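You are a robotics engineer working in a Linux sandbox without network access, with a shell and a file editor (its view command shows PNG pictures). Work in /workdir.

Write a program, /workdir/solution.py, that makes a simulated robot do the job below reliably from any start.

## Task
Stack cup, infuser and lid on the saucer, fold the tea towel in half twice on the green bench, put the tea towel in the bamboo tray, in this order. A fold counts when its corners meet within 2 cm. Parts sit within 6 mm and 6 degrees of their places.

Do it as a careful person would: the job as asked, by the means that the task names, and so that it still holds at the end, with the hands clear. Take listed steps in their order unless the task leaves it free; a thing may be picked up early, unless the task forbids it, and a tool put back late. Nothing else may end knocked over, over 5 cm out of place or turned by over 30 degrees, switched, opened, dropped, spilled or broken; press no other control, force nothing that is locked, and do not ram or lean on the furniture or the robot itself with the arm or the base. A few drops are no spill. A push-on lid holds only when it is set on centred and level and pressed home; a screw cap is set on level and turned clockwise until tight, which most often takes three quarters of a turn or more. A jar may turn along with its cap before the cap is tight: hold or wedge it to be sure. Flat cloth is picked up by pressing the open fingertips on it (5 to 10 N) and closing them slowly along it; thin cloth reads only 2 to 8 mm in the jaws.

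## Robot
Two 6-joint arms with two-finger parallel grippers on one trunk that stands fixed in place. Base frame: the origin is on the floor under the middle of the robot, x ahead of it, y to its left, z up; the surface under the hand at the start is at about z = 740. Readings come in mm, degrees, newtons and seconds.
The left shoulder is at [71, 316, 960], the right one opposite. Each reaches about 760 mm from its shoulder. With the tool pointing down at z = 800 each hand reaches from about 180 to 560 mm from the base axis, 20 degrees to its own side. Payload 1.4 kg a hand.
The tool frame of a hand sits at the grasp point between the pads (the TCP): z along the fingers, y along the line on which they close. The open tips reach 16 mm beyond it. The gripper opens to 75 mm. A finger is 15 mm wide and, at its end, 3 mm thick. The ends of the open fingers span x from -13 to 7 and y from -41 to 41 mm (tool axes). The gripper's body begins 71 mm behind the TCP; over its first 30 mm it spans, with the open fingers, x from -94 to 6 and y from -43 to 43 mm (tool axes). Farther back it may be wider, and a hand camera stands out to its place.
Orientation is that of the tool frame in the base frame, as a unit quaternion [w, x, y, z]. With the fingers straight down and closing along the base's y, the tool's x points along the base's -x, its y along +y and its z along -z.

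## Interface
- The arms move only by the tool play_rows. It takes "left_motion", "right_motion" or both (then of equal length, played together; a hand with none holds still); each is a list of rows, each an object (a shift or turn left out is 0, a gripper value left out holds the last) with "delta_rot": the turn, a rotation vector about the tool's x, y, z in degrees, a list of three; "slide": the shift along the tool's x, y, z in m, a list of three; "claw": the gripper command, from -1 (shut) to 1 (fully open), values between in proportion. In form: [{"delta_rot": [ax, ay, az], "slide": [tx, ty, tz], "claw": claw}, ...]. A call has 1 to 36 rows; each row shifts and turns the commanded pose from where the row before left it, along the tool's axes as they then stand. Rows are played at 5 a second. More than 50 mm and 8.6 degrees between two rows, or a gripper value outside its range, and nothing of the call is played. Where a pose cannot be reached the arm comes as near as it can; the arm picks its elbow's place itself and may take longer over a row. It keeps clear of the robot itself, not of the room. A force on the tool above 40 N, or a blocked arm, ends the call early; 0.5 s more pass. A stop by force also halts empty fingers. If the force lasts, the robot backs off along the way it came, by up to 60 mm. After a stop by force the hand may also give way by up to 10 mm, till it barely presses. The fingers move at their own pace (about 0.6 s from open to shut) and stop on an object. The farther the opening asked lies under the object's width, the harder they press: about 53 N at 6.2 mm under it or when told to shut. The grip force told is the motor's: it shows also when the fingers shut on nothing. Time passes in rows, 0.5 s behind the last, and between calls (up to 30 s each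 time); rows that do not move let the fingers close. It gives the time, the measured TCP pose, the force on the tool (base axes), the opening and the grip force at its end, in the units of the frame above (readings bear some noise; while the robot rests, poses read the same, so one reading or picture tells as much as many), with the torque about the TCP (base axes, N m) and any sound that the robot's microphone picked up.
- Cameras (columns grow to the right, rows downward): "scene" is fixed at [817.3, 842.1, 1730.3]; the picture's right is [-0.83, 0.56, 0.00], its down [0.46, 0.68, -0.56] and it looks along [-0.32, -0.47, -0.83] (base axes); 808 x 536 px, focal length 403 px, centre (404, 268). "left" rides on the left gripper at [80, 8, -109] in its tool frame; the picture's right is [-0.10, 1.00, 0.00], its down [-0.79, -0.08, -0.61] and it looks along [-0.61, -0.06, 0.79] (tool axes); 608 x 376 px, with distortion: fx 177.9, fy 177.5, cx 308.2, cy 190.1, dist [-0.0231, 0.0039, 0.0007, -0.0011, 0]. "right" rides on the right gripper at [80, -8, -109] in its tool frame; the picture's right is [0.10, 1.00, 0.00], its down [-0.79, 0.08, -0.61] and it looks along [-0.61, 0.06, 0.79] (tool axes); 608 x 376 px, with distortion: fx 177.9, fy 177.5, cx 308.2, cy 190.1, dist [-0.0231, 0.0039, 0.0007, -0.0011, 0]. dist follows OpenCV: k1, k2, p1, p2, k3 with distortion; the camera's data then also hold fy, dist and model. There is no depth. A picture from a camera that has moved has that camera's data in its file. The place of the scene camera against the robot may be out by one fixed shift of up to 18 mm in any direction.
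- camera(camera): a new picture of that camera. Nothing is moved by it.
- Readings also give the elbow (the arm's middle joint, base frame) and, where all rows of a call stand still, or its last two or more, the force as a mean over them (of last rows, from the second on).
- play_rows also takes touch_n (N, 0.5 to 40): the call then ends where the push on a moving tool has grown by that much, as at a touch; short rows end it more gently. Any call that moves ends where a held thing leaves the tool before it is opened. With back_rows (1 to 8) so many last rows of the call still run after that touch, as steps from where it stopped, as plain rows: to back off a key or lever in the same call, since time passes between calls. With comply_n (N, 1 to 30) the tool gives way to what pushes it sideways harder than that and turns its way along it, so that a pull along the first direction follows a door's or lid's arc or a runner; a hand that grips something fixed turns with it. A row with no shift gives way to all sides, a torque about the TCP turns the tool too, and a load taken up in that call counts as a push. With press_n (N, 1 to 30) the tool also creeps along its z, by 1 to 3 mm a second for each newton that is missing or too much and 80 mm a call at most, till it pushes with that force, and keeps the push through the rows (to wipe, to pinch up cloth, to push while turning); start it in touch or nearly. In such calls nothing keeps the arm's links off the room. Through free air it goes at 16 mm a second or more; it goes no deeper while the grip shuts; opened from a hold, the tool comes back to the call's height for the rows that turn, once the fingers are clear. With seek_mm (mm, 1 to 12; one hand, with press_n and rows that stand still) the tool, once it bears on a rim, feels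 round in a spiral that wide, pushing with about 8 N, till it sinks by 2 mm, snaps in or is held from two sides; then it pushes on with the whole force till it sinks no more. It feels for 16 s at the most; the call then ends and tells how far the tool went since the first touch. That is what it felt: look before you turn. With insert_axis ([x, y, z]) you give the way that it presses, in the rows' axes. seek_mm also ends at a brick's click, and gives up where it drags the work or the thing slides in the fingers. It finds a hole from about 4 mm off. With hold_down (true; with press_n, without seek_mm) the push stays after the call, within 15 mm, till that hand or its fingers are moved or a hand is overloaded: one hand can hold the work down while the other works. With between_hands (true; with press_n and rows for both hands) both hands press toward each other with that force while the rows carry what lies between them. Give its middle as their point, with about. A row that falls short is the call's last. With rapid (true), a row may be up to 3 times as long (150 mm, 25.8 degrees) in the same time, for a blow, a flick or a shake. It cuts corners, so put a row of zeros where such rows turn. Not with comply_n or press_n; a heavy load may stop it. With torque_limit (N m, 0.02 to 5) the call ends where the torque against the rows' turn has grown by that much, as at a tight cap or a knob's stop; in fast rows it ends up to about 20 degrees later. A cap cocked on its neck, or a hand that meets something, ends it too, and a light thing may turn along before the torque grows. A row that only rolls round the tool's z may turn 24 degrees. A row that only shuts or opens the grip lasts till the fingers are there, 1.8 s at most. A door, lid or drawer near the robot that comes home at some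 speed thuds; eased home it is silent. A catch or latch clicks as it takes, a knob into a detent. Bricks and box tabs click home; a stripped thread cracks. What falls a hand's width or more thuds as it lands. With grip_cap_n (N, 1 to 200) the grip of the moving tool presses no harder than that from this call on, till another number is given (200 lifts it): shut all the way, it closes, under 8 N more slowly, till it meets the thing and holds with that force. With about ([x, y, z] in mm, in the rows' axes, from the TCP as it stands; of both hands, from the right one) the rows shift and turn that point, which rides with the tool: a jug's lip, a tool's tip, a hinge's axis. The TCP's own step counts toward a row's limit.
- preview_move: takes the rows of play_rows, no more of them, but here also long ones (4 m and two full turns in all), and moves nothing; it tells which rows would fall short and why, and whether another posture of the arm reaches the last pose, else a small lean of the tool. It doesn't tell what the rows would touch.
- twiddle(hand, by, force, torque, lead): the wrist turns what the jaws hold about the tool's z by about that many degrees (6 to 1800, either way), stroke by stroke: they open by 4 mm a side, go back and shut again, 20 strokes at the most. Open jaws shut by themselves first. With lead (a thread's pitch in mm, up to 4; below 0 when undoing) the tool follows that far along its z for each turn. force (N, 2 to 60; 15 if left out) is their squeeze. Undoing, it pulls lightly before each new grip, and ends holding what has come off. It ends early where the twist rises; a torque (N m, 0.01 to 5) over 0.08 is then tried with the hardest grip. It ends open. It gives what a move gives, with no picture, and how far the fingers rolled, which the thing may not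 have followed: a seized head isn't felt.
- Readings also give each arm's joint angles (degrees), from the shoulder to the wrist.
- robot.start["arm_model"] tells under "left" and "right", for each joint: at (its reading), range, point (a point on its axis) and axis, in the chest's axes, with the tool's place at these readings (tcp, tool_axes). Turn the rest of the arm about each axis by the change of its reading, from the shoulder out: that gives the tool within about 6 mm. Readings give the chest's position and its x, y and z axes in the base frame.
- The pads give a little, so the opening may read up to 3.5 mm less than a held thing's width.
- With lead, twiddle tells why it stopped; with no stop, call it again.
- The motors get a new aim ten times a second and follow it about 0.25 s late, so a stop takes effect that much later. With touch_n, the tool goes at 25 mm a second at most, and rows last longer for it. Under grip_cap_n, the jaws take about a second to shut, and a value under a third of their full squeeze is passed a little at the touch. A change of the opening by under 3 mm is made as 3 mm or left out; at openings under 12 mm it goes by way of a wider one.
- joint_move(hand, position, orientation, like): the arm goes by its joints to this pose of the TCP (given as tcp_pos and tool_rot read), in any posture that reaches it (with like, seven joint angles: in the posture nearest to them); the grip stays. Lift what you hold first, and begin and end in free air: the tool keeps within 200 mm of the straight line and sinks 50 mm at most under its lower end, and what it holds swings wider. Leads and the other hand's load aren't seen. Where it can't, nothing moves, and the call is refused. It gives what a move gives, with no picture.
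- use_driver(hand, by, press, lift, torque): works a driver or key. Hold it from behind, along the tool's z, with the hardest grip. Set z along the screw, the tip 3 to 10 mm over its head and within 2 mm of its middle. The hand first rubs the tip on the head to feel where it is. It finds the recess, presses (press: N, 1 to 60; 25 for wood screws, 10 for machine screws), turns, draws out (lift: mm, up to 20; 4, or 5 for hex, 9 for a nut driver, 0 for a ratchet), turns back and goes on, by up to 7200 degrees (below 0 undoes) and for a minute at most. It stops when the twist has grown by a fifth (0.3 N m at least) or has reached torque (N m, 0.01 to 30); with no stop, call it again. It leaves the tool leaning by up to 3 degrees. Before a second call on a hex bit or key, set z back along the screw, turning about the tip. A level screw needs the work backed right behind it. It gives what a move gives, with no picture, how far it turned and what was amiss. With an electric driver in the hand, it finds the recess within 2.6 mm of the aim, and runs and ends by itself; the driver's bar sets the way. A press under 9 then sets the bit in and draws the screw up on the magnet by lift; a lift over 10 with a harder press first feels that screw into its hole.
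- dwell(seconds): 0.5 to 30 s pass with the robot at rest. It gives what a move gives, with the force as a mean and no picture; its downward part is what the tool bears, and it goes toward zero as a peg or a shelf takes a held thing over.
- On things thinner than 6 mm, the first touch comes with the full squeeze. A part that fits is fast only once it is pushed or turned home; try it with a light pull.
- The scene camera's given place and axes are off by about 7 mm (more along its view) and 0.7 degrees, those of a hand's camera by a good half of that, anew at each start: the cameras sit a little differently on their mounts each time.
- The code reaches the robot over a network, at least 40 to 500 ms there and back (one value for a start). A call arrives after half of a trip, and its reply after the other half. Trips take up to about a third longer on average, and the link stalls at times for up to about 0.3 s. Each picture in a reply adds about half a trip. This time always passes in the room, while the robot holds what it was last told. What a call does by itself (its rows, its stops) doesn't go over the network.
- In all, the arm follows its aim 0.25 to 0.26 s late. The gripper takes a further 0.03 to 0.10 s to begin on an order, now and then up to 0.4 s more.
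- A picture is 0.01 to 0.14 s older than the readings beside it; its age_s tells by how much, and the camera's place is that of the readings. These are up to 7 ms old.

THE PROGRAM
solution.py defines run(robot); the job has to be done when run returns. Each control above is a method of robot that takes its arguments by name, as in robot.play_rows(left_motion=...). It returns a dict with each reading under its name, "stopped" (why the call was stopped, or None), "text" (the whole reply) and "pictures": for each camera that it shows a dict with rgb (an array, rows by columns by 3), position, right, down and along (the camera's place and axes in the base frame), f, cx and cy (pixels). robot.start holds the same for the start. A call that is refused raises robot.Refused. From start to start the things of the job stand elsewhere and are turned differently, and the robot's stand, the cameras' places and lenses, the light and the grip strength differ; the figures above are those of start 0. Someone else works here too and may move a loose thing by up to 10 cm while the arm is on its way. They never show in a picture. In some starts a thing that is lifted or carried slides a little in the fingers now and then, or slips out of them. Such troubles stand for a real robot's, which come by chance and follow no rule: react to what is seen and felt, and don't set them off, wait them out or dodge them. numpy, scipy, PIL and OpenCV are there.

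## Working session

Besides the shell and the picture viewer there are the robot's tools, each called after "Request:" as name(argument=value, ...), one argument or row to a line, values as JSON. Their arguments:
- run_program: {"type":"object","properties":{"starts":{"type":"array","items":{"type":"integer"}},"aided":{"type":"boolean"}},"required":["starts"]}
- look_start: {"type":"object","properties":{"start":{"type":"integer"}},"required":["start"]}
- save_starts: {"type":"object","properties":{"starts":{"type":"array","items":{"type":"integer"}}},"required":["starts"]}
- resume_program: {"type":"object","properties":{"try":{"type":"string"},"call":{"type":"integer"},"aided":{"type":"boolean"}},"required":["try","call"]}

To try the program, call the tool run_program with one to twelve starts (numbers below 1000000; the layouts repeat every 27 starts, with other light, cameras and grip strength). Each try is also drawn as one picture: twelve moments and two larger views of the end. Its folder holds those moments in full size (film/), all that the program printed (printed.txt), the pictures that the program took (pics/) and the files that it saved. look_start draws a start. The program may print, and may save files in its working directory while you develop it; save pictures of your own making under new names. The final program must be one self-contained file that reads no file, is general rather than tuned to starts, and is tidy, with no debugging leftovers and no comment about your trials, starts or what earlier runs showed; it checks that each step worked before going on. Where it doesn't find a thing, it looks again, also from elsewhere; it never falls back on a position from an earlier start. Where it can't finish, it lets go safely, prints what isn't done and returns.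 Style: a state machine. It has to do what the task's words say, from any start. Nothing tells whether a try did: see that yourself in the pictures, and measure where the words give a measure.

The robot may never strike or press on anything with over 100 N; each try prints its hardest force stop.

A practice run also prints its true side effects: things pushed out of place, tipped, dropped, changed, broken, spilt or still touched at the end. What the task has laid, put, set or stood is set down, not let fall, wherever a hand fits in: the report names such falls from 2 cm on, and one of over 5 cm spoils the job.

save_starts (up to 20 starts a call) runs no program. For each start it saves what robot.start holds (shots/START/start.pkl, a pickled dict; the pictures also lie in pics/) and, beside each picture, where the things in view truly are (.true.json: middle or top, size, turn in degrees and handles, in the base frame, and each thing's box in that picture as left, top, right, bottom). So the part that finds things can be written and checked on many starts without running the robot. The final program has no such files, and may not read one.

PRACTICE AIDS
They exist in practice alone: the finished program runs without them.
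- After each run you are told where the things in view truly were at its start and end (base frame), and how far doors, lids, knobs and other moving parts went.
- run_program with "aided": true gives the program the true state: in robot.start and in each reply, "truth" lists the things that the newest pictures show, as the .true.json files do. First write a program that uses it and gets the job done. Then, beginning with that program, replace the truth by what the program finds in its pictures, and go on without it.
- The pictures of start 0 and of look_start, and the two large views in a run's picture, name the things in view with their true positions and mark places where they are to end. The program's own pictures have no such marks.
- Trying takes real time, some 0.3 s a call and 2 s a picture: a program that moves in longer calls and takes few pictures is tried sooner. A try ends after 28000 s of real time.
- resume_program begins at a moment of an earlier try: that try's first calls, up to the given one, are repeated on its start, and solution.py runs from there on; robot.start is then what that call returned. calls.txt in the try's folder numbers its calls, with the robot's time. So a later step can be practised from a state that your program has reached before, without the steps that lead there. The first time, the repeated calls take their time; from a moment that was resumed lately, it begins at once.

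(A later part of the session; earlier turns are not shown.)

View /workdir/runs/128_start5/film.png

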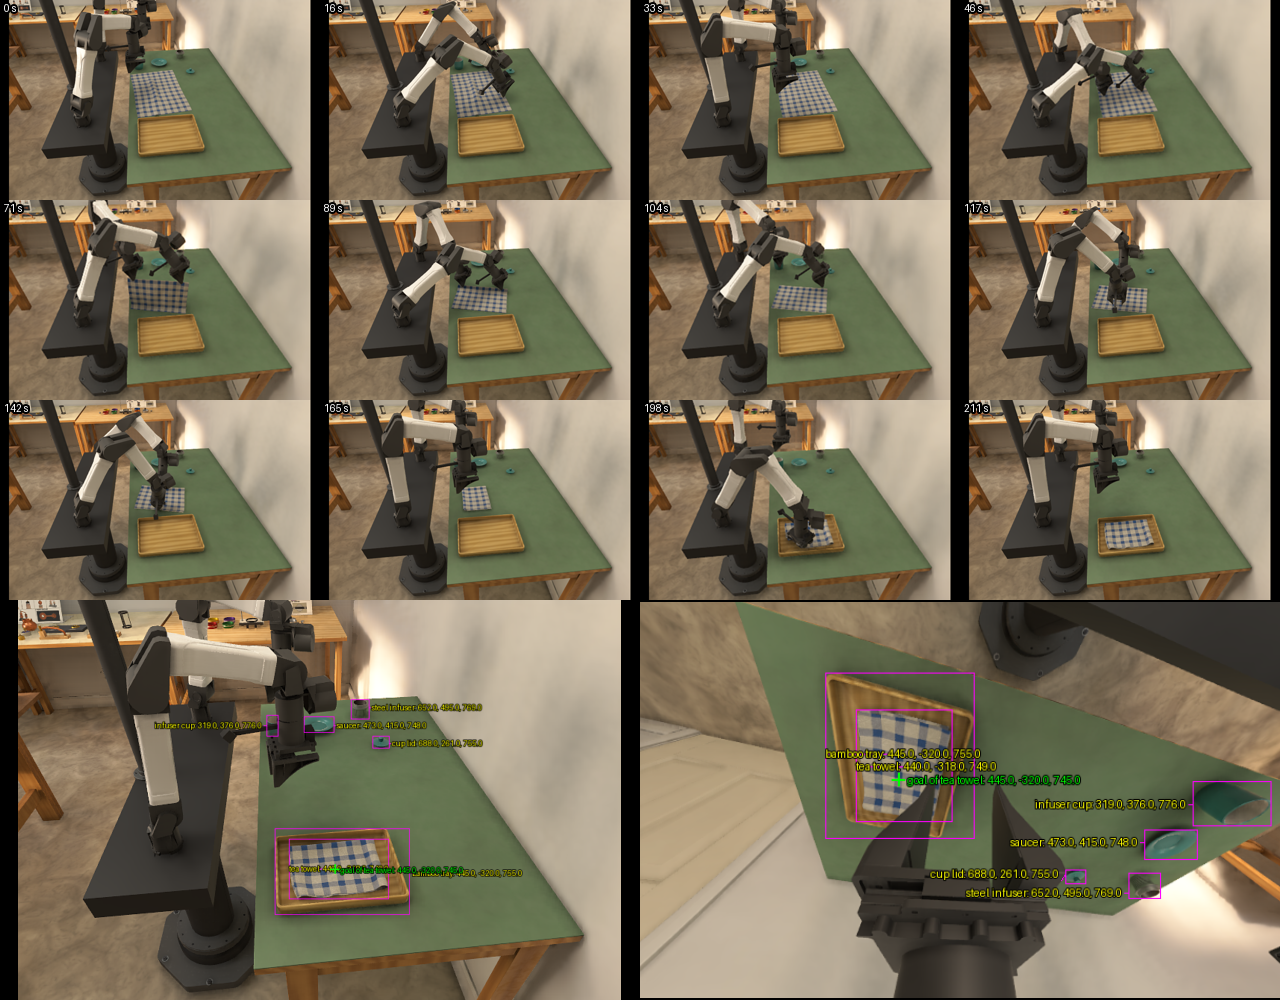

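```bash
cd /workdir; sed -n 18,50p src/d_outlines.py; grep -n "class Plan" -A32 src/b_pictures.py; grep -n "class Picture" -A95 src/b_pictures.py
```

```text
                          + corners[1] + corners[2] - corners[0] - corners[3])
        self.yaw = heading(self.ahead)

    @classmethod
    def find(cls, pictures, bench, colour, thickness, mark=None):
        """The largest patch of a colour on the bench, if need be near pixels of a second one."""
        plan = Plan(bench.p, BENCH_HALF - 4, 4.0)
        patch = plan.mean(pictures, colour, thickness / 2) > 0.5
        if mark:
            marks = cv2.blur(plan.mean(pictures, mark, thickness / 2), (13, 13))
            patch &= marks > 0.12
        patch = cv2.morphologyEx(patch.astype(np.uint8), cv2.MORPH_CLOSE, np.ones((3, 3)))
        patch = cv2.morphologyEx(patch, cv2.MORPH_OPEN, np.ones((7, 7)))
        _, labels, stats, _ = cv2.connectedComponentsWithStats(patch)
        areas = stats[1:, cv2.CC_STAT_AREA] * plan.cell ** 2
        if not (areas > 8000).any():
            return None
        box = cv2.boxPoints(cv2.minAreaRect(
            plan.xy[labels == 1 + np.argmax(areas)].astype(np.float32)))
        order = np.argsort([wrap(heading(corner - box.mean(0))) for corner in box])
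        corners = np.array([at(corner, 0) for corner in box[order]])
        turns = [cls(np.roll(corners, k, axis=0)) for k in range(4)]
        return min(turns, key=lambda turned: abs(turned.yaw)).fit(pictures, colour, thickness, 12)

    def fit(self, pictures, colour, thickness, spread):
        """The outline, with corners that may be off by about so much, refined on its edges."""
        steps = np.linspace(0.08, 0.92, 22)[:, None, None]
        shares = ((1 - steps) * np.eye(4) + steps * np.roll(np.eye(4), 1, axis=1)).reshape(-1, 4)
        sides = np.tile(np.roll(self.corners, -1, axis=0) - self.corners, (len(steps), 1))

        def moved(shifts):
            return self.corners + np.c_[shifts.reshape(4, 2), np.zeros(4)]

205:class Plan:
206-    """A regular grid over the bench, on which pictures are laid as if seen from above."""
207-
208-    def __init__(self, middle, half, cell):
209-        self.cell = cell
210-        self.xs = middle[0] + np.arange(-half[0], half[0] + cell, cell)
211-        self.ys = middle[1] + np.arange(-half[1], half[1] + cell, cell)
212-        self.xy = np.stack(np.meshgrid(self.xs, self.ys, indexing="ij"), -1)
213-
214-    def pixels(self, picture, height):
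215-        level = np.full(self.xy.shape[:2] + (1,), BENCH_Z + height)
216-        return picture.project(np.concatenate([self.xy, level], -1))
217-
218-    def mean(self, pictures, colour, height):
219-        """How much of a colour the pictures that see a place show there."""
220-        hits, seen = 0.0, 1e-3
221-        for picture in pictures:
222-            pixels = self.pixels(picture, height)
223-            clear = sample(picture.clear, pixels)
224-            hits, seen = hits + clear * sample(getattr(picture, colour), pixels), seen + clear
225-        return hits / seen
226-
227-    def best(self, score):
228-        index = np.unravel_index(np.argmax(score), score.shape)
229-        return self.xy[index].copy(), float(score[index])
230-
231-    def box_sum(self, values, half):
232-        size = tuple(2 * int(round(h / self.cell)) + 1 for h in half[::-1])
233-        return cv2.boxFilter(values, -1, size, normalize=False, borderType=cv2.BORDER_CONSTANT)
234-
235-
236-# ---------------------------------------------------------------------------- calibration
237-
44:class Picture:
45-    """A picture with its lens, its camera's pose and maps of the colours that matter."""
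46-
47-    def __init__(self, data, pose, bench_chroma=None):
48-        self.pose = pose
49-        self.focal = np.array([data["f"], data.get("fy", data["f"])])
50-        self.centre = np.array([data["cx"], data["cy"]]) - 0.5
51-        self.dist = np.array(data.get("dist", np.zeros(5)), float)
52-        self.rgb = np.asarray(data["rgb"], np.float32)
53-        self.clear = np.ones(self.rgb.shape[:2], np.float32)
54-        self.smooth = cv2.GaussianBlur(self.rgb, (0, 0), 0.7)
55-        self.grain = 1.0 + np.median(norm(self.smooth[2::3, ::3] - self.smooth[:-2:3, ::3]))
56-        level = np.log(self.smooth + 4)
57-        chroma = level[..., 1:2] - level[..., ::2]
58-        some, light = chroma[::3, ::3].reshape(-1, 2), level[::3, ::3].mean(-1).ravel()
59-        self.bench_chroma = greenest(some) if bench_chroma is None else bench_chroma
60-        self.bench_light = np.median(light)
61-        for radius in (0.09, 0.06):
62-            near = norm(some - self.bench_chroma) < radius
63-            if near.sum() > 300:
64-                self.bench_chroma = np.median(some[near], axis=0)
65-                self.bench_light = np.median(light[near])
66-        cool, dull = np.moveaxis(chroma - self.bench_chroma.astype(np.float32), -1, 0)
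67-        self.dark = np.float32(self.bench_light) - level.mean(-1)
68-        self.green = ramp(np.hypot(cool, dull), 0.17, 0.09)
69-        self.foreign = 1 - self.green
70-        self.teal = ramp(cool, -0.06, 0.06) * ramp(dull, -0.07, -0.14) * ramp(dull, -0.40, -0.32)
71-        self.grey = ramp(np.hypot(cool + 0.2, dull + 0.2), 0.19, 0.11)
72-        self.warm = ramp(cool, -0.06, -0.14)
73-        self.blue = ramp(dull, -0.29, -0.37)
74-        self.wood = ramp(cool, -0.15, -0.25) * ramp(dull, 0.0, 0.1)
75-        self.cloth = self.foreign * (1 - self.wood) * np.maximum(self.blue, ramp(dull, -0.02, -0.08))
76-
77-    def project(self, points, pose=None):
78-        """Pixels of points; those out of the lens's field come far outside the picture."""
79-        pose = self.pose if pose is None else pose
80-        local = (np.asarray(points, float) - pose.p) @ pose.R
81-        depth = np.maximum(local[..., 2], 1e-3)
82-        x, y = local[..., 0] / depth, local[..., 1] / depth
83-        r2 = np.minimum(x * x + y * y, 9.0)
84-        k1, k2, p1, p2, k3 = self.dist
85-        gain = 1 + r2 * (k1 + r2 * (k2 + r2 * k3))
86-        x, y = np.clip(x, -9, 9), np.clip(y, -9, 9)
87-        bent = np.stack([x * gain + 2 * p1 * x * y + p2 * (r2 + 2 * x * x),
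88-                         y * gain + 2 * p2 * x * y + p1 * (r2 + 2 * y * y)], -1)
89-        return bent * self.focal + self.centre
90-
91-    def rays(self, pixels):
92-        """Unit directions of pixels, in the camera's axes."""
93-        bent = (np.asarray(pixels, float) - self.centre) / self.focal
94-        flat = cv2.undistortPoints(bent[:, None], np.eye(3), self.dist)[:, 0]
95-        return unit(np.c_[flat, np.ones(len(flat))])
96-
97-    def bench_border(self):
98-        """Rays of the pixels at which the outline of all that is green ends in plain view."""
99-        green = (cv2.GaussianBlur(self.green * self.clear, (0, 0), 1.0) > 0.5).astype(np.uint8)
100-        count, labels, stats, _ = cv2.connectedComponentsWithStats(green)
101-        large = stats[:, cv2.CC_STAT_AREA] > 0.04 * green.sum()
102-        large[0] = False
103-        contours = cv2.findContours(large[labels].astype(np.uint8), cv2.RETR_EXTERNAL,
104-                                    cv2.CHAIN_APPROX_NONE)[0]
105-        if not contours:
106-            return np.zeros((0, 3))
107-        pixels = np.vstack(contours)[::3, 0]
108-        rays = self.rays(pixels)
109-        flat = (rays[:, :2] / rays[:, 2:] * self.focal).astype(np.float32)
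110-        hull = cv2.convexHull(flat)
111-        outermost = np.array([cv2.pointPolygonTest(hull, p, True) < 3 for p in flat.tolist()])
112-        inner = cv2.erode(self.clear, np.ones((7, 7)), borderValue=0)
113-        return rays[outermost & (inner[pixels[:, 1], pixels[:, 0]] > 0)]
114-
115-    def sees(self, points):
116-        return sample(self.clear, self.project(points))
117-
118-    def hide(self, points, margin=0, pose=None):
119-        """Leave out what lies behind the convex hull of these points."""
120-        hull = cv2.convexHull(np.round(self.project(points, pose)).astype(np.int32))
121-        cv2.fillConvexPoly(self.clear, hull, 0.0)
122-        if margin:
123-            cv2.polylines(self.clear, [hull], True, 0.0, 2 * margin)
124-
125-    def hide_balls(self, some):
126-        for *centre, radius in some:
127-            ray = centre - self.pose.p
128-            if ray @ self.pose.R[:, 2] > max(0.3 * norm(ray), radius):
129-                across = unit(np.cross(ray, self.pose.R[:, 1]))
130-                plane = np.array([across, np.cross(unit(ray), across)])
131-                self.hide(centre + (radius + 6) * CIRCLE[::6, :2] @ plane)
132-
133-    def hide_beam(self):
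134-        steps = np.linspace(0, 1, 12)[:, None, None]
135-        points = (BEAM[:, None, None] * steps + BEAM * (1 - steps)).reshape(-1, 3)
136-        local = self.pose.inverse().apply(points)
137-        ahead = points[local[:, 2] > 0.35 * norm(local)]
138-        if len(ahead) > 2:
139-            self.hide(ahead, 5)
```

```bash
cd /workdir; ls; wc -l src/*.py
```

```text
dev
pics
runs
shots
solution.py
src
start0
  208 src/a_geometry.py
  382 src/b_pictures.py
  170 src/c_parts.py
  104 src/d_outlines.py
  206 src/e_body.py
  278 src/f_stack.py
  416 src/g_towel.py
  128 src/h_job.py
 1892 total
```

```bash
cd /workdir; cat src/g_towel.py
```

```text
# ---------------------------------------------------------------------------- folding

PINCH_OPENING, PINCH_PRESS = 48.0, 7.5
NEAREST_HEM, SPINE_Y = 294.0, 40.0
PINCH_INSET = 35.0
SLACK = 35.0
LEDGE = 3.4
FIRST_WAYS = ((-15, 0), (-21, 0), (-27, 0), (-21, 12), (-27, 12), (-21, 24), (-12, 24), (-27, 24), (-10, 36))
ROUNDS = 12
SPINE_TILT, LEDGE_TILT, LEDGE_INSET = 22, 28, 0.7
BITE, BITE_HEIGHT, BITE_PRESS = 60.0, 4.0, 14.0
# Stations of a crease on its way down: how far before its end, how high, and the hands' lean.
FIRST_ARC = ((235, 258, 0), (205, 228, 0), (187, 218, 0), (218, 213, 0), (201, 189, 0),
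             (140, 150, 0), (75, 95, 0), (42, 50, 0), (30, 24, 0))
SECOND_ARC = ((209, 167, 0), (185, 135, 4), (120, 99, 16), (75, 52, 32), (50, 26, 40),
              (20, 22, 40), (0, 6, 40))
TRAY_ARC = ((274, 278), (259, 234), (207, 211), (120, 153), (54, 81), (25, 35), (0, 14))
LEANS = sorted((0.4 * abs(about) + abs(across) + 1e-3 * (about ** 2 + across ** 2), about, across)
               for about in range(-60, 61, 4) for across in range(-32, 33, 4))
SKEWS = sorted((0.5 * abs(tilt) + abs(yaw), tilt, yaw) for tilt in range(0, 21, 2)
               for yaw in range(-18, 19, 3))


def on_tips(point, height, R):
    """The tool's pose with its fingertips so high over a place."""
    return Pose(at(point, height) - TIP * R[:, 2], R)


def tips(pose):
    return pose.apply([0, 0, TIP])


def raised(poses, height):
    return {hand: pose.shifted(height * UP) for hand, pose in poses.items()}


def direct(poses):
    return {hand: [pose] for hand, pose in poses.items()}


class Folder:
    """Folds the towel: both hands lift each fold by the ends of its crease and lay it down.

    The first fold leaves a narrow ledge of the lower layer uncovered, so that the second pinch
    gets hold of that layer too."""

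    def __init__(self, body, stacker):
        self.body, self.stacker = body, stacker
        self.towel = self.tray = self.size = self.grasps = self.check = None
        self.folds = 0

    @property
    def bench_edge(self):
        return self.body.calibration.bench.p[0] - BENCH_HALF[0]

    @property
    def near_hem(self):
        """How near the towel may lie: on the bench, and with room for a hand beside the trunk."""
        return max(self.bench_edge + 15, NEAREST_HEM)

    @property
    def lane(self):
        """From where to where the bench is free between the tray and the saucer."""
        return self.tray.corners[:, 1].max(), self.stacker.where[SAUCER].p[1] - SAUCER.radius

    def blocks(self):
        if self.tray is None:
            return self.stacker.blocks()
        half = np.ptp(self.tray.corners, axis=0)[:2] / 2
        return self.stacker.blocks() + [Block(self.tray.middle, half, 0.0, BENCH_Z + TRAY_HEIGHT)]

    def look(self, *names):
        pictures = [self.body.look(name) for name in names or (*HANDS, "scene")]
        for part, pose in self.stacker.where.items():
            part.hide(pictures, pose)
        return pictures

    def find_towel(self, pictures):
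        towel = Outline.find(pictures, self.body.calibration.bench, "cloth", 1.0, "blue")
        if towel is None:
            raise Trouble("the towel is not to be seen")
        self.towel = towel
        note("towel", towel)

    def find_tray(self, pictures):
        tray = Outline.find(pictures, self.body.calibration.bench, "wood", TRAY_HEIGHT)
        if tray is None:
            raise Trouble("the tray is not to be seen")
        self.tray = tray
        note("tray", tray)

    def survey(self, ahead=0.0):
        """Find the towel and the tray from above."""
        middle = 0.5 * self.body.calibration.bench.p[1] - 30
        self.body.travel({hand: self.reaching(hand, [310 + ahead, middle + 220 * SIDE[hand]], 220,
                                              pointing_down(-10 * SIDE[hand]), towards(0))
                          for hand in HANDS}, self.blocks(), PINCH_OPENING)
        pictures = self.look()
        self.find_tray(pictures)
        self.find_towel(pictures)
        if not self.folds:
            self.size = np.array([self.towel.depths.mean(), self.towel.widths.mean()])

    def look_again(self):
        """Take new pictures, and make sure that the towel has stayed where it was."""
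        was, pictures = self.towel, self.look()
        self.find_towel(pictures)
        if norm(self.towel.corners - was.corners).max() > 25:
            raise Trouble("the towel is not where it was")
        return dict(zip(HANDS, pictures))

    def reaching(self, hand, point, height, R, axis):
        """The pose in reach that is nearest to the one wished.

        It leans about the given axis rather than across it."""
        for _, about, across in LEANS:
            pose = on_tips(point, height, turn(about * axis) @ turn(across * np.cross(axis, UP)) @ R)
            if self.body.reaches(hand, pose):
                return pose
        raise Trouble(f"a place is out of the {hand} hand's reach")

    def touchings(self, hand, point, yaw, tilt, room=-3.0):
        """The pose in reach that is nearest to the one wished and has both fingertips down."""
        for _, more, skew in SKEWS:
            pose = on_tips(point, 0, pointing_down(yaw + skew, tilt + more))
            if self.body.reaches(hand, pose) and room_for(hand, pose, PINCH_OPENING, self.stacker.blocks()) > room:
                note("skew", hand, more, skew)
                return pose
        return None

    def touching(self, hand, *wish):
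        pose = self.touchings(hand, *wish)
        if pose is None:
            raise Trouble(f"the towel is out of the {hand} hand's reach")
        return pose

    def press(self, poses, force=PINCH_PRESS):
        """Set the open fingertips on the cloth. Returns the options that keep them pressed."""
        body = self.body
        body.lead(direct(raised(poses, 16)))
        body.settle(raised(poses, 14))
        body.move(direct(raised(poses, 5)), speed=40)
        down = unit(sum(-UP @ pose.R for pose in poses.values()))
        pressing = {"press_n": force, "insert_axis": down.tolist()}
        body.play({hand: [{}] * 6 for hand in poses}, **pressing)
        note("pressed", *(body.pose(hand).p - pose.p for hand, pose in poses.items()))
        return pressing

    def withdraw(self, hands=HANDS):
        """Take the hands up and to their own sides."""
        for shift in ([0, 0, 45.0], [0, 50, 70.0]):
            self.body.move({hand: [self.body.pose(hand).shifted(np.multiply(shift, [1, SIDE[hand], 1]))]
                            for hand in hands}, speed=150)

    def shift_needed(self):
        """How the spread towel has to move for both hands to get at its middle line."""
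        towel, (right, left) = self.towel, self.lane
        shift = self.near_hem - towel.point(-1, 0)[0]
        half = np.ptp(towel.corners[:, 1]) / 2 + 12
        goal = min(max(np.clip(towel.middle[1], -90, 50), right + half), left - half)
        aside = goal - towel.middle[1]
        needed = not -35 < shift < 7 or towel.middle[1] < -130 and aside > 20
        return needed * np.array([shift + 8 * np.sign(shift), aside, 0.0])

    def slide(self, shift):
        """Draw the towel over the bench, with the fingertips pressed on its leading side."""
        body, ahead = self.body, 0.8 * np.sign(shift[0])
        for tilt in range(0, 46, 3):
            poses = {}
            for hand in HANDS:
                point = self.towel.point(ahead, 0.6 * SIDE[hand])
                poses[hand] = on_tips(point, 0, pointing_down(bearing(hand, point), tilt))
            if all(body.reaches(hand, pose.shifted(way), 20) for hand, pose in poses.items()
                   for way in (0 * UP, 50 * UP, shift, shift + 50 * UP)):
                break
        note("slide", shift, tilt)
        body.travel(raised(poses, 50), self.blocks(), PINCH_OPENING)
        self.look_again()
        pressing = self.press(poses)
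        apart = {hand: [0, 7 * SIDE[hand], 0] for hand in HANDS}
        body.move({hand: [body.pose(hand).shifted(share * (shift + apart[hand])) for share in (0.5, 1)]
                   for hand in HANDS}, speed=50, **pressing)
        body.move(direct(raised({hand: body.pose(hand) for hand in HANDS}, 50)))

    def laying(self, grasps, way, end, arc, leans):
        """The hands' ways from a pinch: up till the towel hangs free, and down along an arc."""
        middle, axis = sum(map(tips, grasps.values())) / 2, np.cross(UP, way)
        stations = [(middle, 60, 0, 0.2), (middle, arc[0][1] - 50, 0, 1)]
        stations += [(end - before * way, height, lean, 1) for before, height, lean in arc]
        paths = {hand: [] for hand in HANDS}
        for place, height, lean, squared in stations:
            spin = rot_z(squared * wrap(heading(way) - 90 * (1 + self.folds) - self.towel.yaw))
            for hand, grasp in grasps.items():
                offset = spin @ (tips(grasp) - middle)
                R = turn((lean + leans[hand] * (height > 60)) * axis) @ spin @ grasp.R
                paths[hand].append(self.reaching(hand, place + offset + unit(offset), height, R, axis))
        return paths

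    def plan_laying(self, grasps, approach):
        """The first way of laying down, from the best to the easiest, that the arms get through."""
        right, left = self.lane
        if self.folds:
            y = max(sum(map(tips, grasps.values()))[1] / 2, right + 160)
            ways = [(towards(180), [self.near_hem + 45 + out, y, 0], SECOND_ARC, {"left": 0, "right": 0})
                    for out in (0, 20, -20, 40, 60)]
        else:
            ways = []
            for (yaw, lean), gap in product(FIRST_WAYS, (135, 160)):
                x, y = (rectangle(self.size / 2) @ rot_z(yaw).T)[:, :2].max(0)
                end = [max(NEAREST_HEM + self.size[0] / 2, self.bench_edge + 10 + x),
                       min(max(SPINE_Y, right + 25 + y), left - gap), 0]
                if self.touchings("left", end + 15 * towards(90 + yaw), yaw - 90, SPINE_TILT, 10.0):
                    ways.append((towards(90 + yaw), end, FIRST_ARC, {"left": lean, "right": 0}))
        for way in ways:
            paths = self.laying(grasps, *way)
            room = min(block.gaps(balls(hand, pose, 0.0)).min()
                       for block in self.blocks() for hand in HANDS for pose in paths[hand])
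            if room > 3 and self.body.can({hand: approach[hand] + paths[hand] for hand in HANDS}):
                note("easing", way[1], way[3], *([np.degrees(np.arcsin(-p.R[:, 2] @ way[0])) for p in paths[h]] for h in HANDS))
                return way[0], paths
        raise Trouble("the arms would be in each other's way")

    def close_pinch(self, poses, pressing, way, surplus):
        """Shut the pressed fingers, and make sure that they have drawn in both sides of every
        layer and that the side toward way is longer by the surplus."""
        body, towel = self.body, self.towel
        body.grip(HANDS, 0, 10.0, **pressing)
        sides = np.sign((towel.corners - towel.middle) @ way)
        seen = Outline(towel.corners - 14 * sides[:, None] * way).fit(self.look(), "cloth", 1.0, 12.0)
        drawn = sides @ (towel.corners - seen.corners) @ way / 2
        off = [2 * (seen.middle - tips(body.pose(hand))) @ way - surplus for hand in HANDS]
        note("PINCHED", [body.opening(hand) for hand in HANDS], off, drawn, seen)
        if min(map(body.opening, HANDS)) < 0.8 or drawn < 16 or max(map(abs, off)) > 24:
            body.grip(HANDS, PINCH_OPENING, 10.0, **pressing)
            self.withdraw()
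            raise Trouble("the pinch did not take the towel well")
        self.grasps = {hand: on_tips(tips(body.pose(hand)), 0, pose.R) for hand, pose in poses.items()}

    def pinch_first(self):
        """Pinch up a crease a little to the right of the middle, with one hand behind the other."""
        body, share = self.body, 1 - 2 * PINCH_INSET / self.size[0]
        places = {"left": (-share, -SLACK / self.size[1]), "right": (share, -SLACK / self.size[1])}
        poses = {hand: self.touching(hand, self.towel.point(*places[hand]), self.towel.yaw, tilt)
                 for hand, tilt in zip(HANDS, (25, 32))}
        body.travel({hand: self.reaching(hand, tips(pose) + [0, 45 * SIDE[hand], 0], 85, pose.R, towards(0))
                     for hand, pose in poses.items()}, self.blocks(), PINCH_OPENING)
        self.plan_laying(poses, direct(poses))
        checks = []
        for hand, picture in self.look_again().items():
            seen = self.towel.fit([picture], "cloth", 1.0, 4.0)
            poses[hand] = on_tips(seen.point(*places[hand]), 0, poses[hand].R)
            checks.append(cross_section(picture, *seen.side(0.9 * places[hand][0], -1))[1])
        note("aim", *map(tips, poses.values()), checks)
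        if checks == [None, None]:
            raise Trouble("the towel's side is not in view")
        self.check = next(check for check in checks[::-1] if check is not None)
        self.close_pinch(poses, self.press(poses), self.towel.side(0, -1)[1], SLACK)

    def ledge(self, picture, origin, inward):
        """How far the lower layer stands out from under the top one; None if that can't be seen."""
        edge = cross_section(picture, origin, inward)[0]
        check = cross_section(picture, origin + edge * inward, inward)[1]
        return None if check is None else (check - self.check + 10) % CHECK_PERIOD - 10

    def lift(self, paths):
        """Lift the pinched towel, and make sure that both hands still hold it."""
        self.body.lead({hand: path[:3] for hand, path in paths.items()}, speed=120)
        note("hang", [self.body.opening(hand) for hand in HANDS])
        if min(map(self.body.opening, HANDS)) < 0.5:
            raise Trouble("the towel has slipped from a hand")

    def release(self, way):
        body = self.body
        body.grip(HANDS, 26)
        body.move({hand: [body.pose(hand).shifted(6 * way + 25 * UP)] for hand in HANDS}, speed=150)
        self.grasps = None
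        self.folds += 1
        self.withdraw()

    def put_down(self):
        """Lower the hands that hold the towel, and let go of it."""
        body, hands, self.grasps = self.body, list(self.grasps), None
        body.move({hand: [on_tips(tips(body.pose(hand)), TRAY_HEIGHT + 5, body.pose(hand).R)]
                   for hand in hands}, speed=80)
        body.grip(hands, PINCH_OPENING)
        self.withdraw(hands)

    def lay_first(self):
        """Lay the towel down folded, and draw its top layer on until the ledge shows under it."""
        body = self.body
        way, paths = self.plan_laying(self.grasps, {hand: [] for hand in HANDS})
        self.lift(paths)
        for station in zip(*(path[3:] for path in paths.values())):
            goals = dict(zip(paths, station))
            body.lead(direct(goals), speed=100)
            note("station", *(tips(body.pose(hand)) for hand in HANDS))
        for _ in range(ROUNDS):
            ledges = {}
            for hand, picture in zip(HANDS, self.look(*HANDS)):
                origin = at(tips(body.pose(hand)), 0) - (self.size[1] - SLACK - 30) / 2 * way
                ledges[hand] = self.ledge(picture, origin + 8 * SIDE[hand] * np.cross(way, UP), way)
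            note("!ledge", *ledges.values(), *(tips(body.pose(hand)) for hand in HANDS))
            known = [ledge for ledge in ledges.values() if ledge is not None]
            if not known or np.mean(known) > LEDGE:
                break
            for hand, ledge in ledges.items():
                if ledge is None or ledge < LEDGE:
                    goals[hand] = goals[hand].shifted(3 * way)
            body.settle(goals, 0.7, 2)
        self.release(way)

    def pinch_second(self):
        """Pinch up the middle of the half towel: on its spine, and on the ledge of its open side."""
        body, towel = self.body, self.towel
        poses = {"left": self.touching("left", towel.point(0, 1), towel.yaw - 90, SPINE_TILT),
                 "right": self.touching("right", towel.point(0, -1), towel.yaw + 90, LEDGE_TILT)}
        body.travel(raised(poses, 50), self.blocks(), PINCH_OPENING)
        self.plan_laying(poses, direct(poses))
        insets = {"left": 5.0, "right": LEDGE_INSET - 4}
        for hand, picture in self.look_again().items():
            origin, inward = self.towel.fit([picture], "cloth", 1.0, 4.0).side(0, SIDE[hand])
            edge = cross_section(picture, origin, inward)[0]
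            note("side", hand, edge, origin)
            R = poses[hand].R
            poses[hand] = Pose(origin + (edge + insets[hand]) * inward - R @ FINGERTIP[0], R)
        for last in (False, False, True):
            pressing = self.press(poses)
            picture, corner = self.look("right")[0], body.pose("right").apply(FINGERTIP[0])
            picture.pose = picture.pose.shifted((BENCH_Z + 1 - corner[2]) * UP)
            off = cross_section(picture, at(corner, 0), inward)[0] + LEDGE_INSET
            note("corner", off, corner)
            if abs(off) < 1.5 or last:
                break
            poses["right"] = Pose(at(corner, 0) + off * inward - R @ FINGERTIP[0], R)
        self.close_pinch(poses, pressing, -self.towel.ahead, 0.0)

    def lay_second(self):
        """Lay the half towel down folded, and draw its layers taut."""
        way, paths = self.plan_laying(self.grasps, {hand: [] for hand in HANDS})
        self.lift(paths)
        self.body.lead({hand: path[3:-2] for hand, path in paths.items()}, speed=100)
        self.body.lead({hand: path[-2:] for hand, path in paths.items()}, speed=70)
        self.release(way)

    def lies_folded(self):
        """Whether the towel has the size that its folds should give it, within two centimetres."""
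        size = self.size / [max(1, self.folds), 2]
        return max(abs(np.r_[self.towel.depths - size[0], self.towel.widths - size[1]])) < 20

    def bite_pose(self, inner, out, R, opening):
        """The tool's pose with one fingertip on top of the towel and the other beside it."""
        lean = turn(min(20, heading([opening + 3, BITE_HEIGHT])) * np.cross(UP, out))
        return on_tips(inner, BITE_HEIGHT, lean @ R).shifted(opening / 2 * lean @ out)

    @property
    def diagonal(self):
        """The way from the middle of the folded towel to where its four corners meet."""
        return towards(self.towel.yaw - heading(self.size))

    def bite(self):
        """Take the corner where the four corners meet, so that no layer can slide.

        One fingertip pins the layers, and the other sweeps the corner up against it."""
        body, hand, out = self.body, "right", self.diagonal
        inner = self.towel.corners[1] - BITE * out
        R = self.touching(hand, inner + BITE * out, heading(out) + 90, 0).R
        body.travel({hand: self.bite_pose(inner, out, R, BITE + 14).shifted(75 * UP)},
                    self.blocks(), BITE + 14)
        inner = self.towel.fit([self.look_again()[hand]], "cloth", 5.0, 4.0).corners[1] - BITE * out
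        note("bite at", inner + BITE * out, self.towel.corners[1])
        pressing = self.press({hand: self.bite_pose(inner, out, R, BITE + 14).shifted(2 * UP)}, BITE_PRESS)
        for _ in range(5):
            widths = np.linspace(body.opening(hand), 0, 1 + max(2, int(body.opening(hand) / 4)))
            poses = [self.bite_pose(inner, out, R, max(width, 6)) for width in widths]
            if not body.play({hand: list(map(row, poses, poses[1:], widths[1:])) + [{}] * 2}, **pressing):
                break
        note("!BITTEN", body.opening(hand))
        if body.opening(hand) < 1.5:
            body.grip([hand], BITE, 10.0)
            self.withdraw([hand])
            raise Trouble("the fingers did not take the towel's corner")
        self.grasps = {hand: on_tips(inner, 0, R)}

    def put_in_tray(self):
        """Lift the towel by its corner, and lay it out along the tray's diagonal."""
        body, hand, out = self.body, "right", self.diagonal
        inner, R = tips(self.grasps[hand]), self.grasps[hand].R
        about = wrap(self.tray.yaw - self.towel.yaw - 90)
        way = rot_z(about) @ out
        end = self.tray.middle + (norm(self.size) / 4 + 10 - BITE) * way

        def pose(point, height, turned):
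            spin = rot_z(turned * about)
            return self.reaching(hand, point, height, spin @ R, spin @ np.cross(UP, out))

        arc = [pose(end - before * way, height, 1) for before, height in TRAY_ARC]
        lifted, top = inner - 130 * out, TRAY_ARC[0][1]
        body.lead({hand: [pose(inner, 60, 0), pose(inner - 50 * out, 160, 0), pose(lifted, top, 0)]},
                  speed=120)
        note("hang", body.opening(hand))
        body.lead({hand: [pose((lifted + tips(arc[0])) / 2, top, 0.5), arc[0]]}, speed=120)
        note("over", body.opening(hand))
        body.lead({hand: arc[1:]}, speed=100)
        note("laid", body.opening(hand))
        body.grip([hand], 40, 8.0)
        note("!open")
        self.grasps, last = None, body.pose(hand)
        body.move({hand: [last.shifted(-50 * last.R[:, 2]), last.shifted(150 * UP - 80 * way)]}, speed=120)
        note("!END")

    def lies_in_tray(self):
        """Whether the towel's outline lies within the tray's."""
        local = (self.towel.corners - self.tray.middle) @ rot_z(self.tray.yaw)
        return (abs(local[:, :2]) < np.array([self.tray.depths.mean(), self.tray.widths.mean()]) / 2).all()
```

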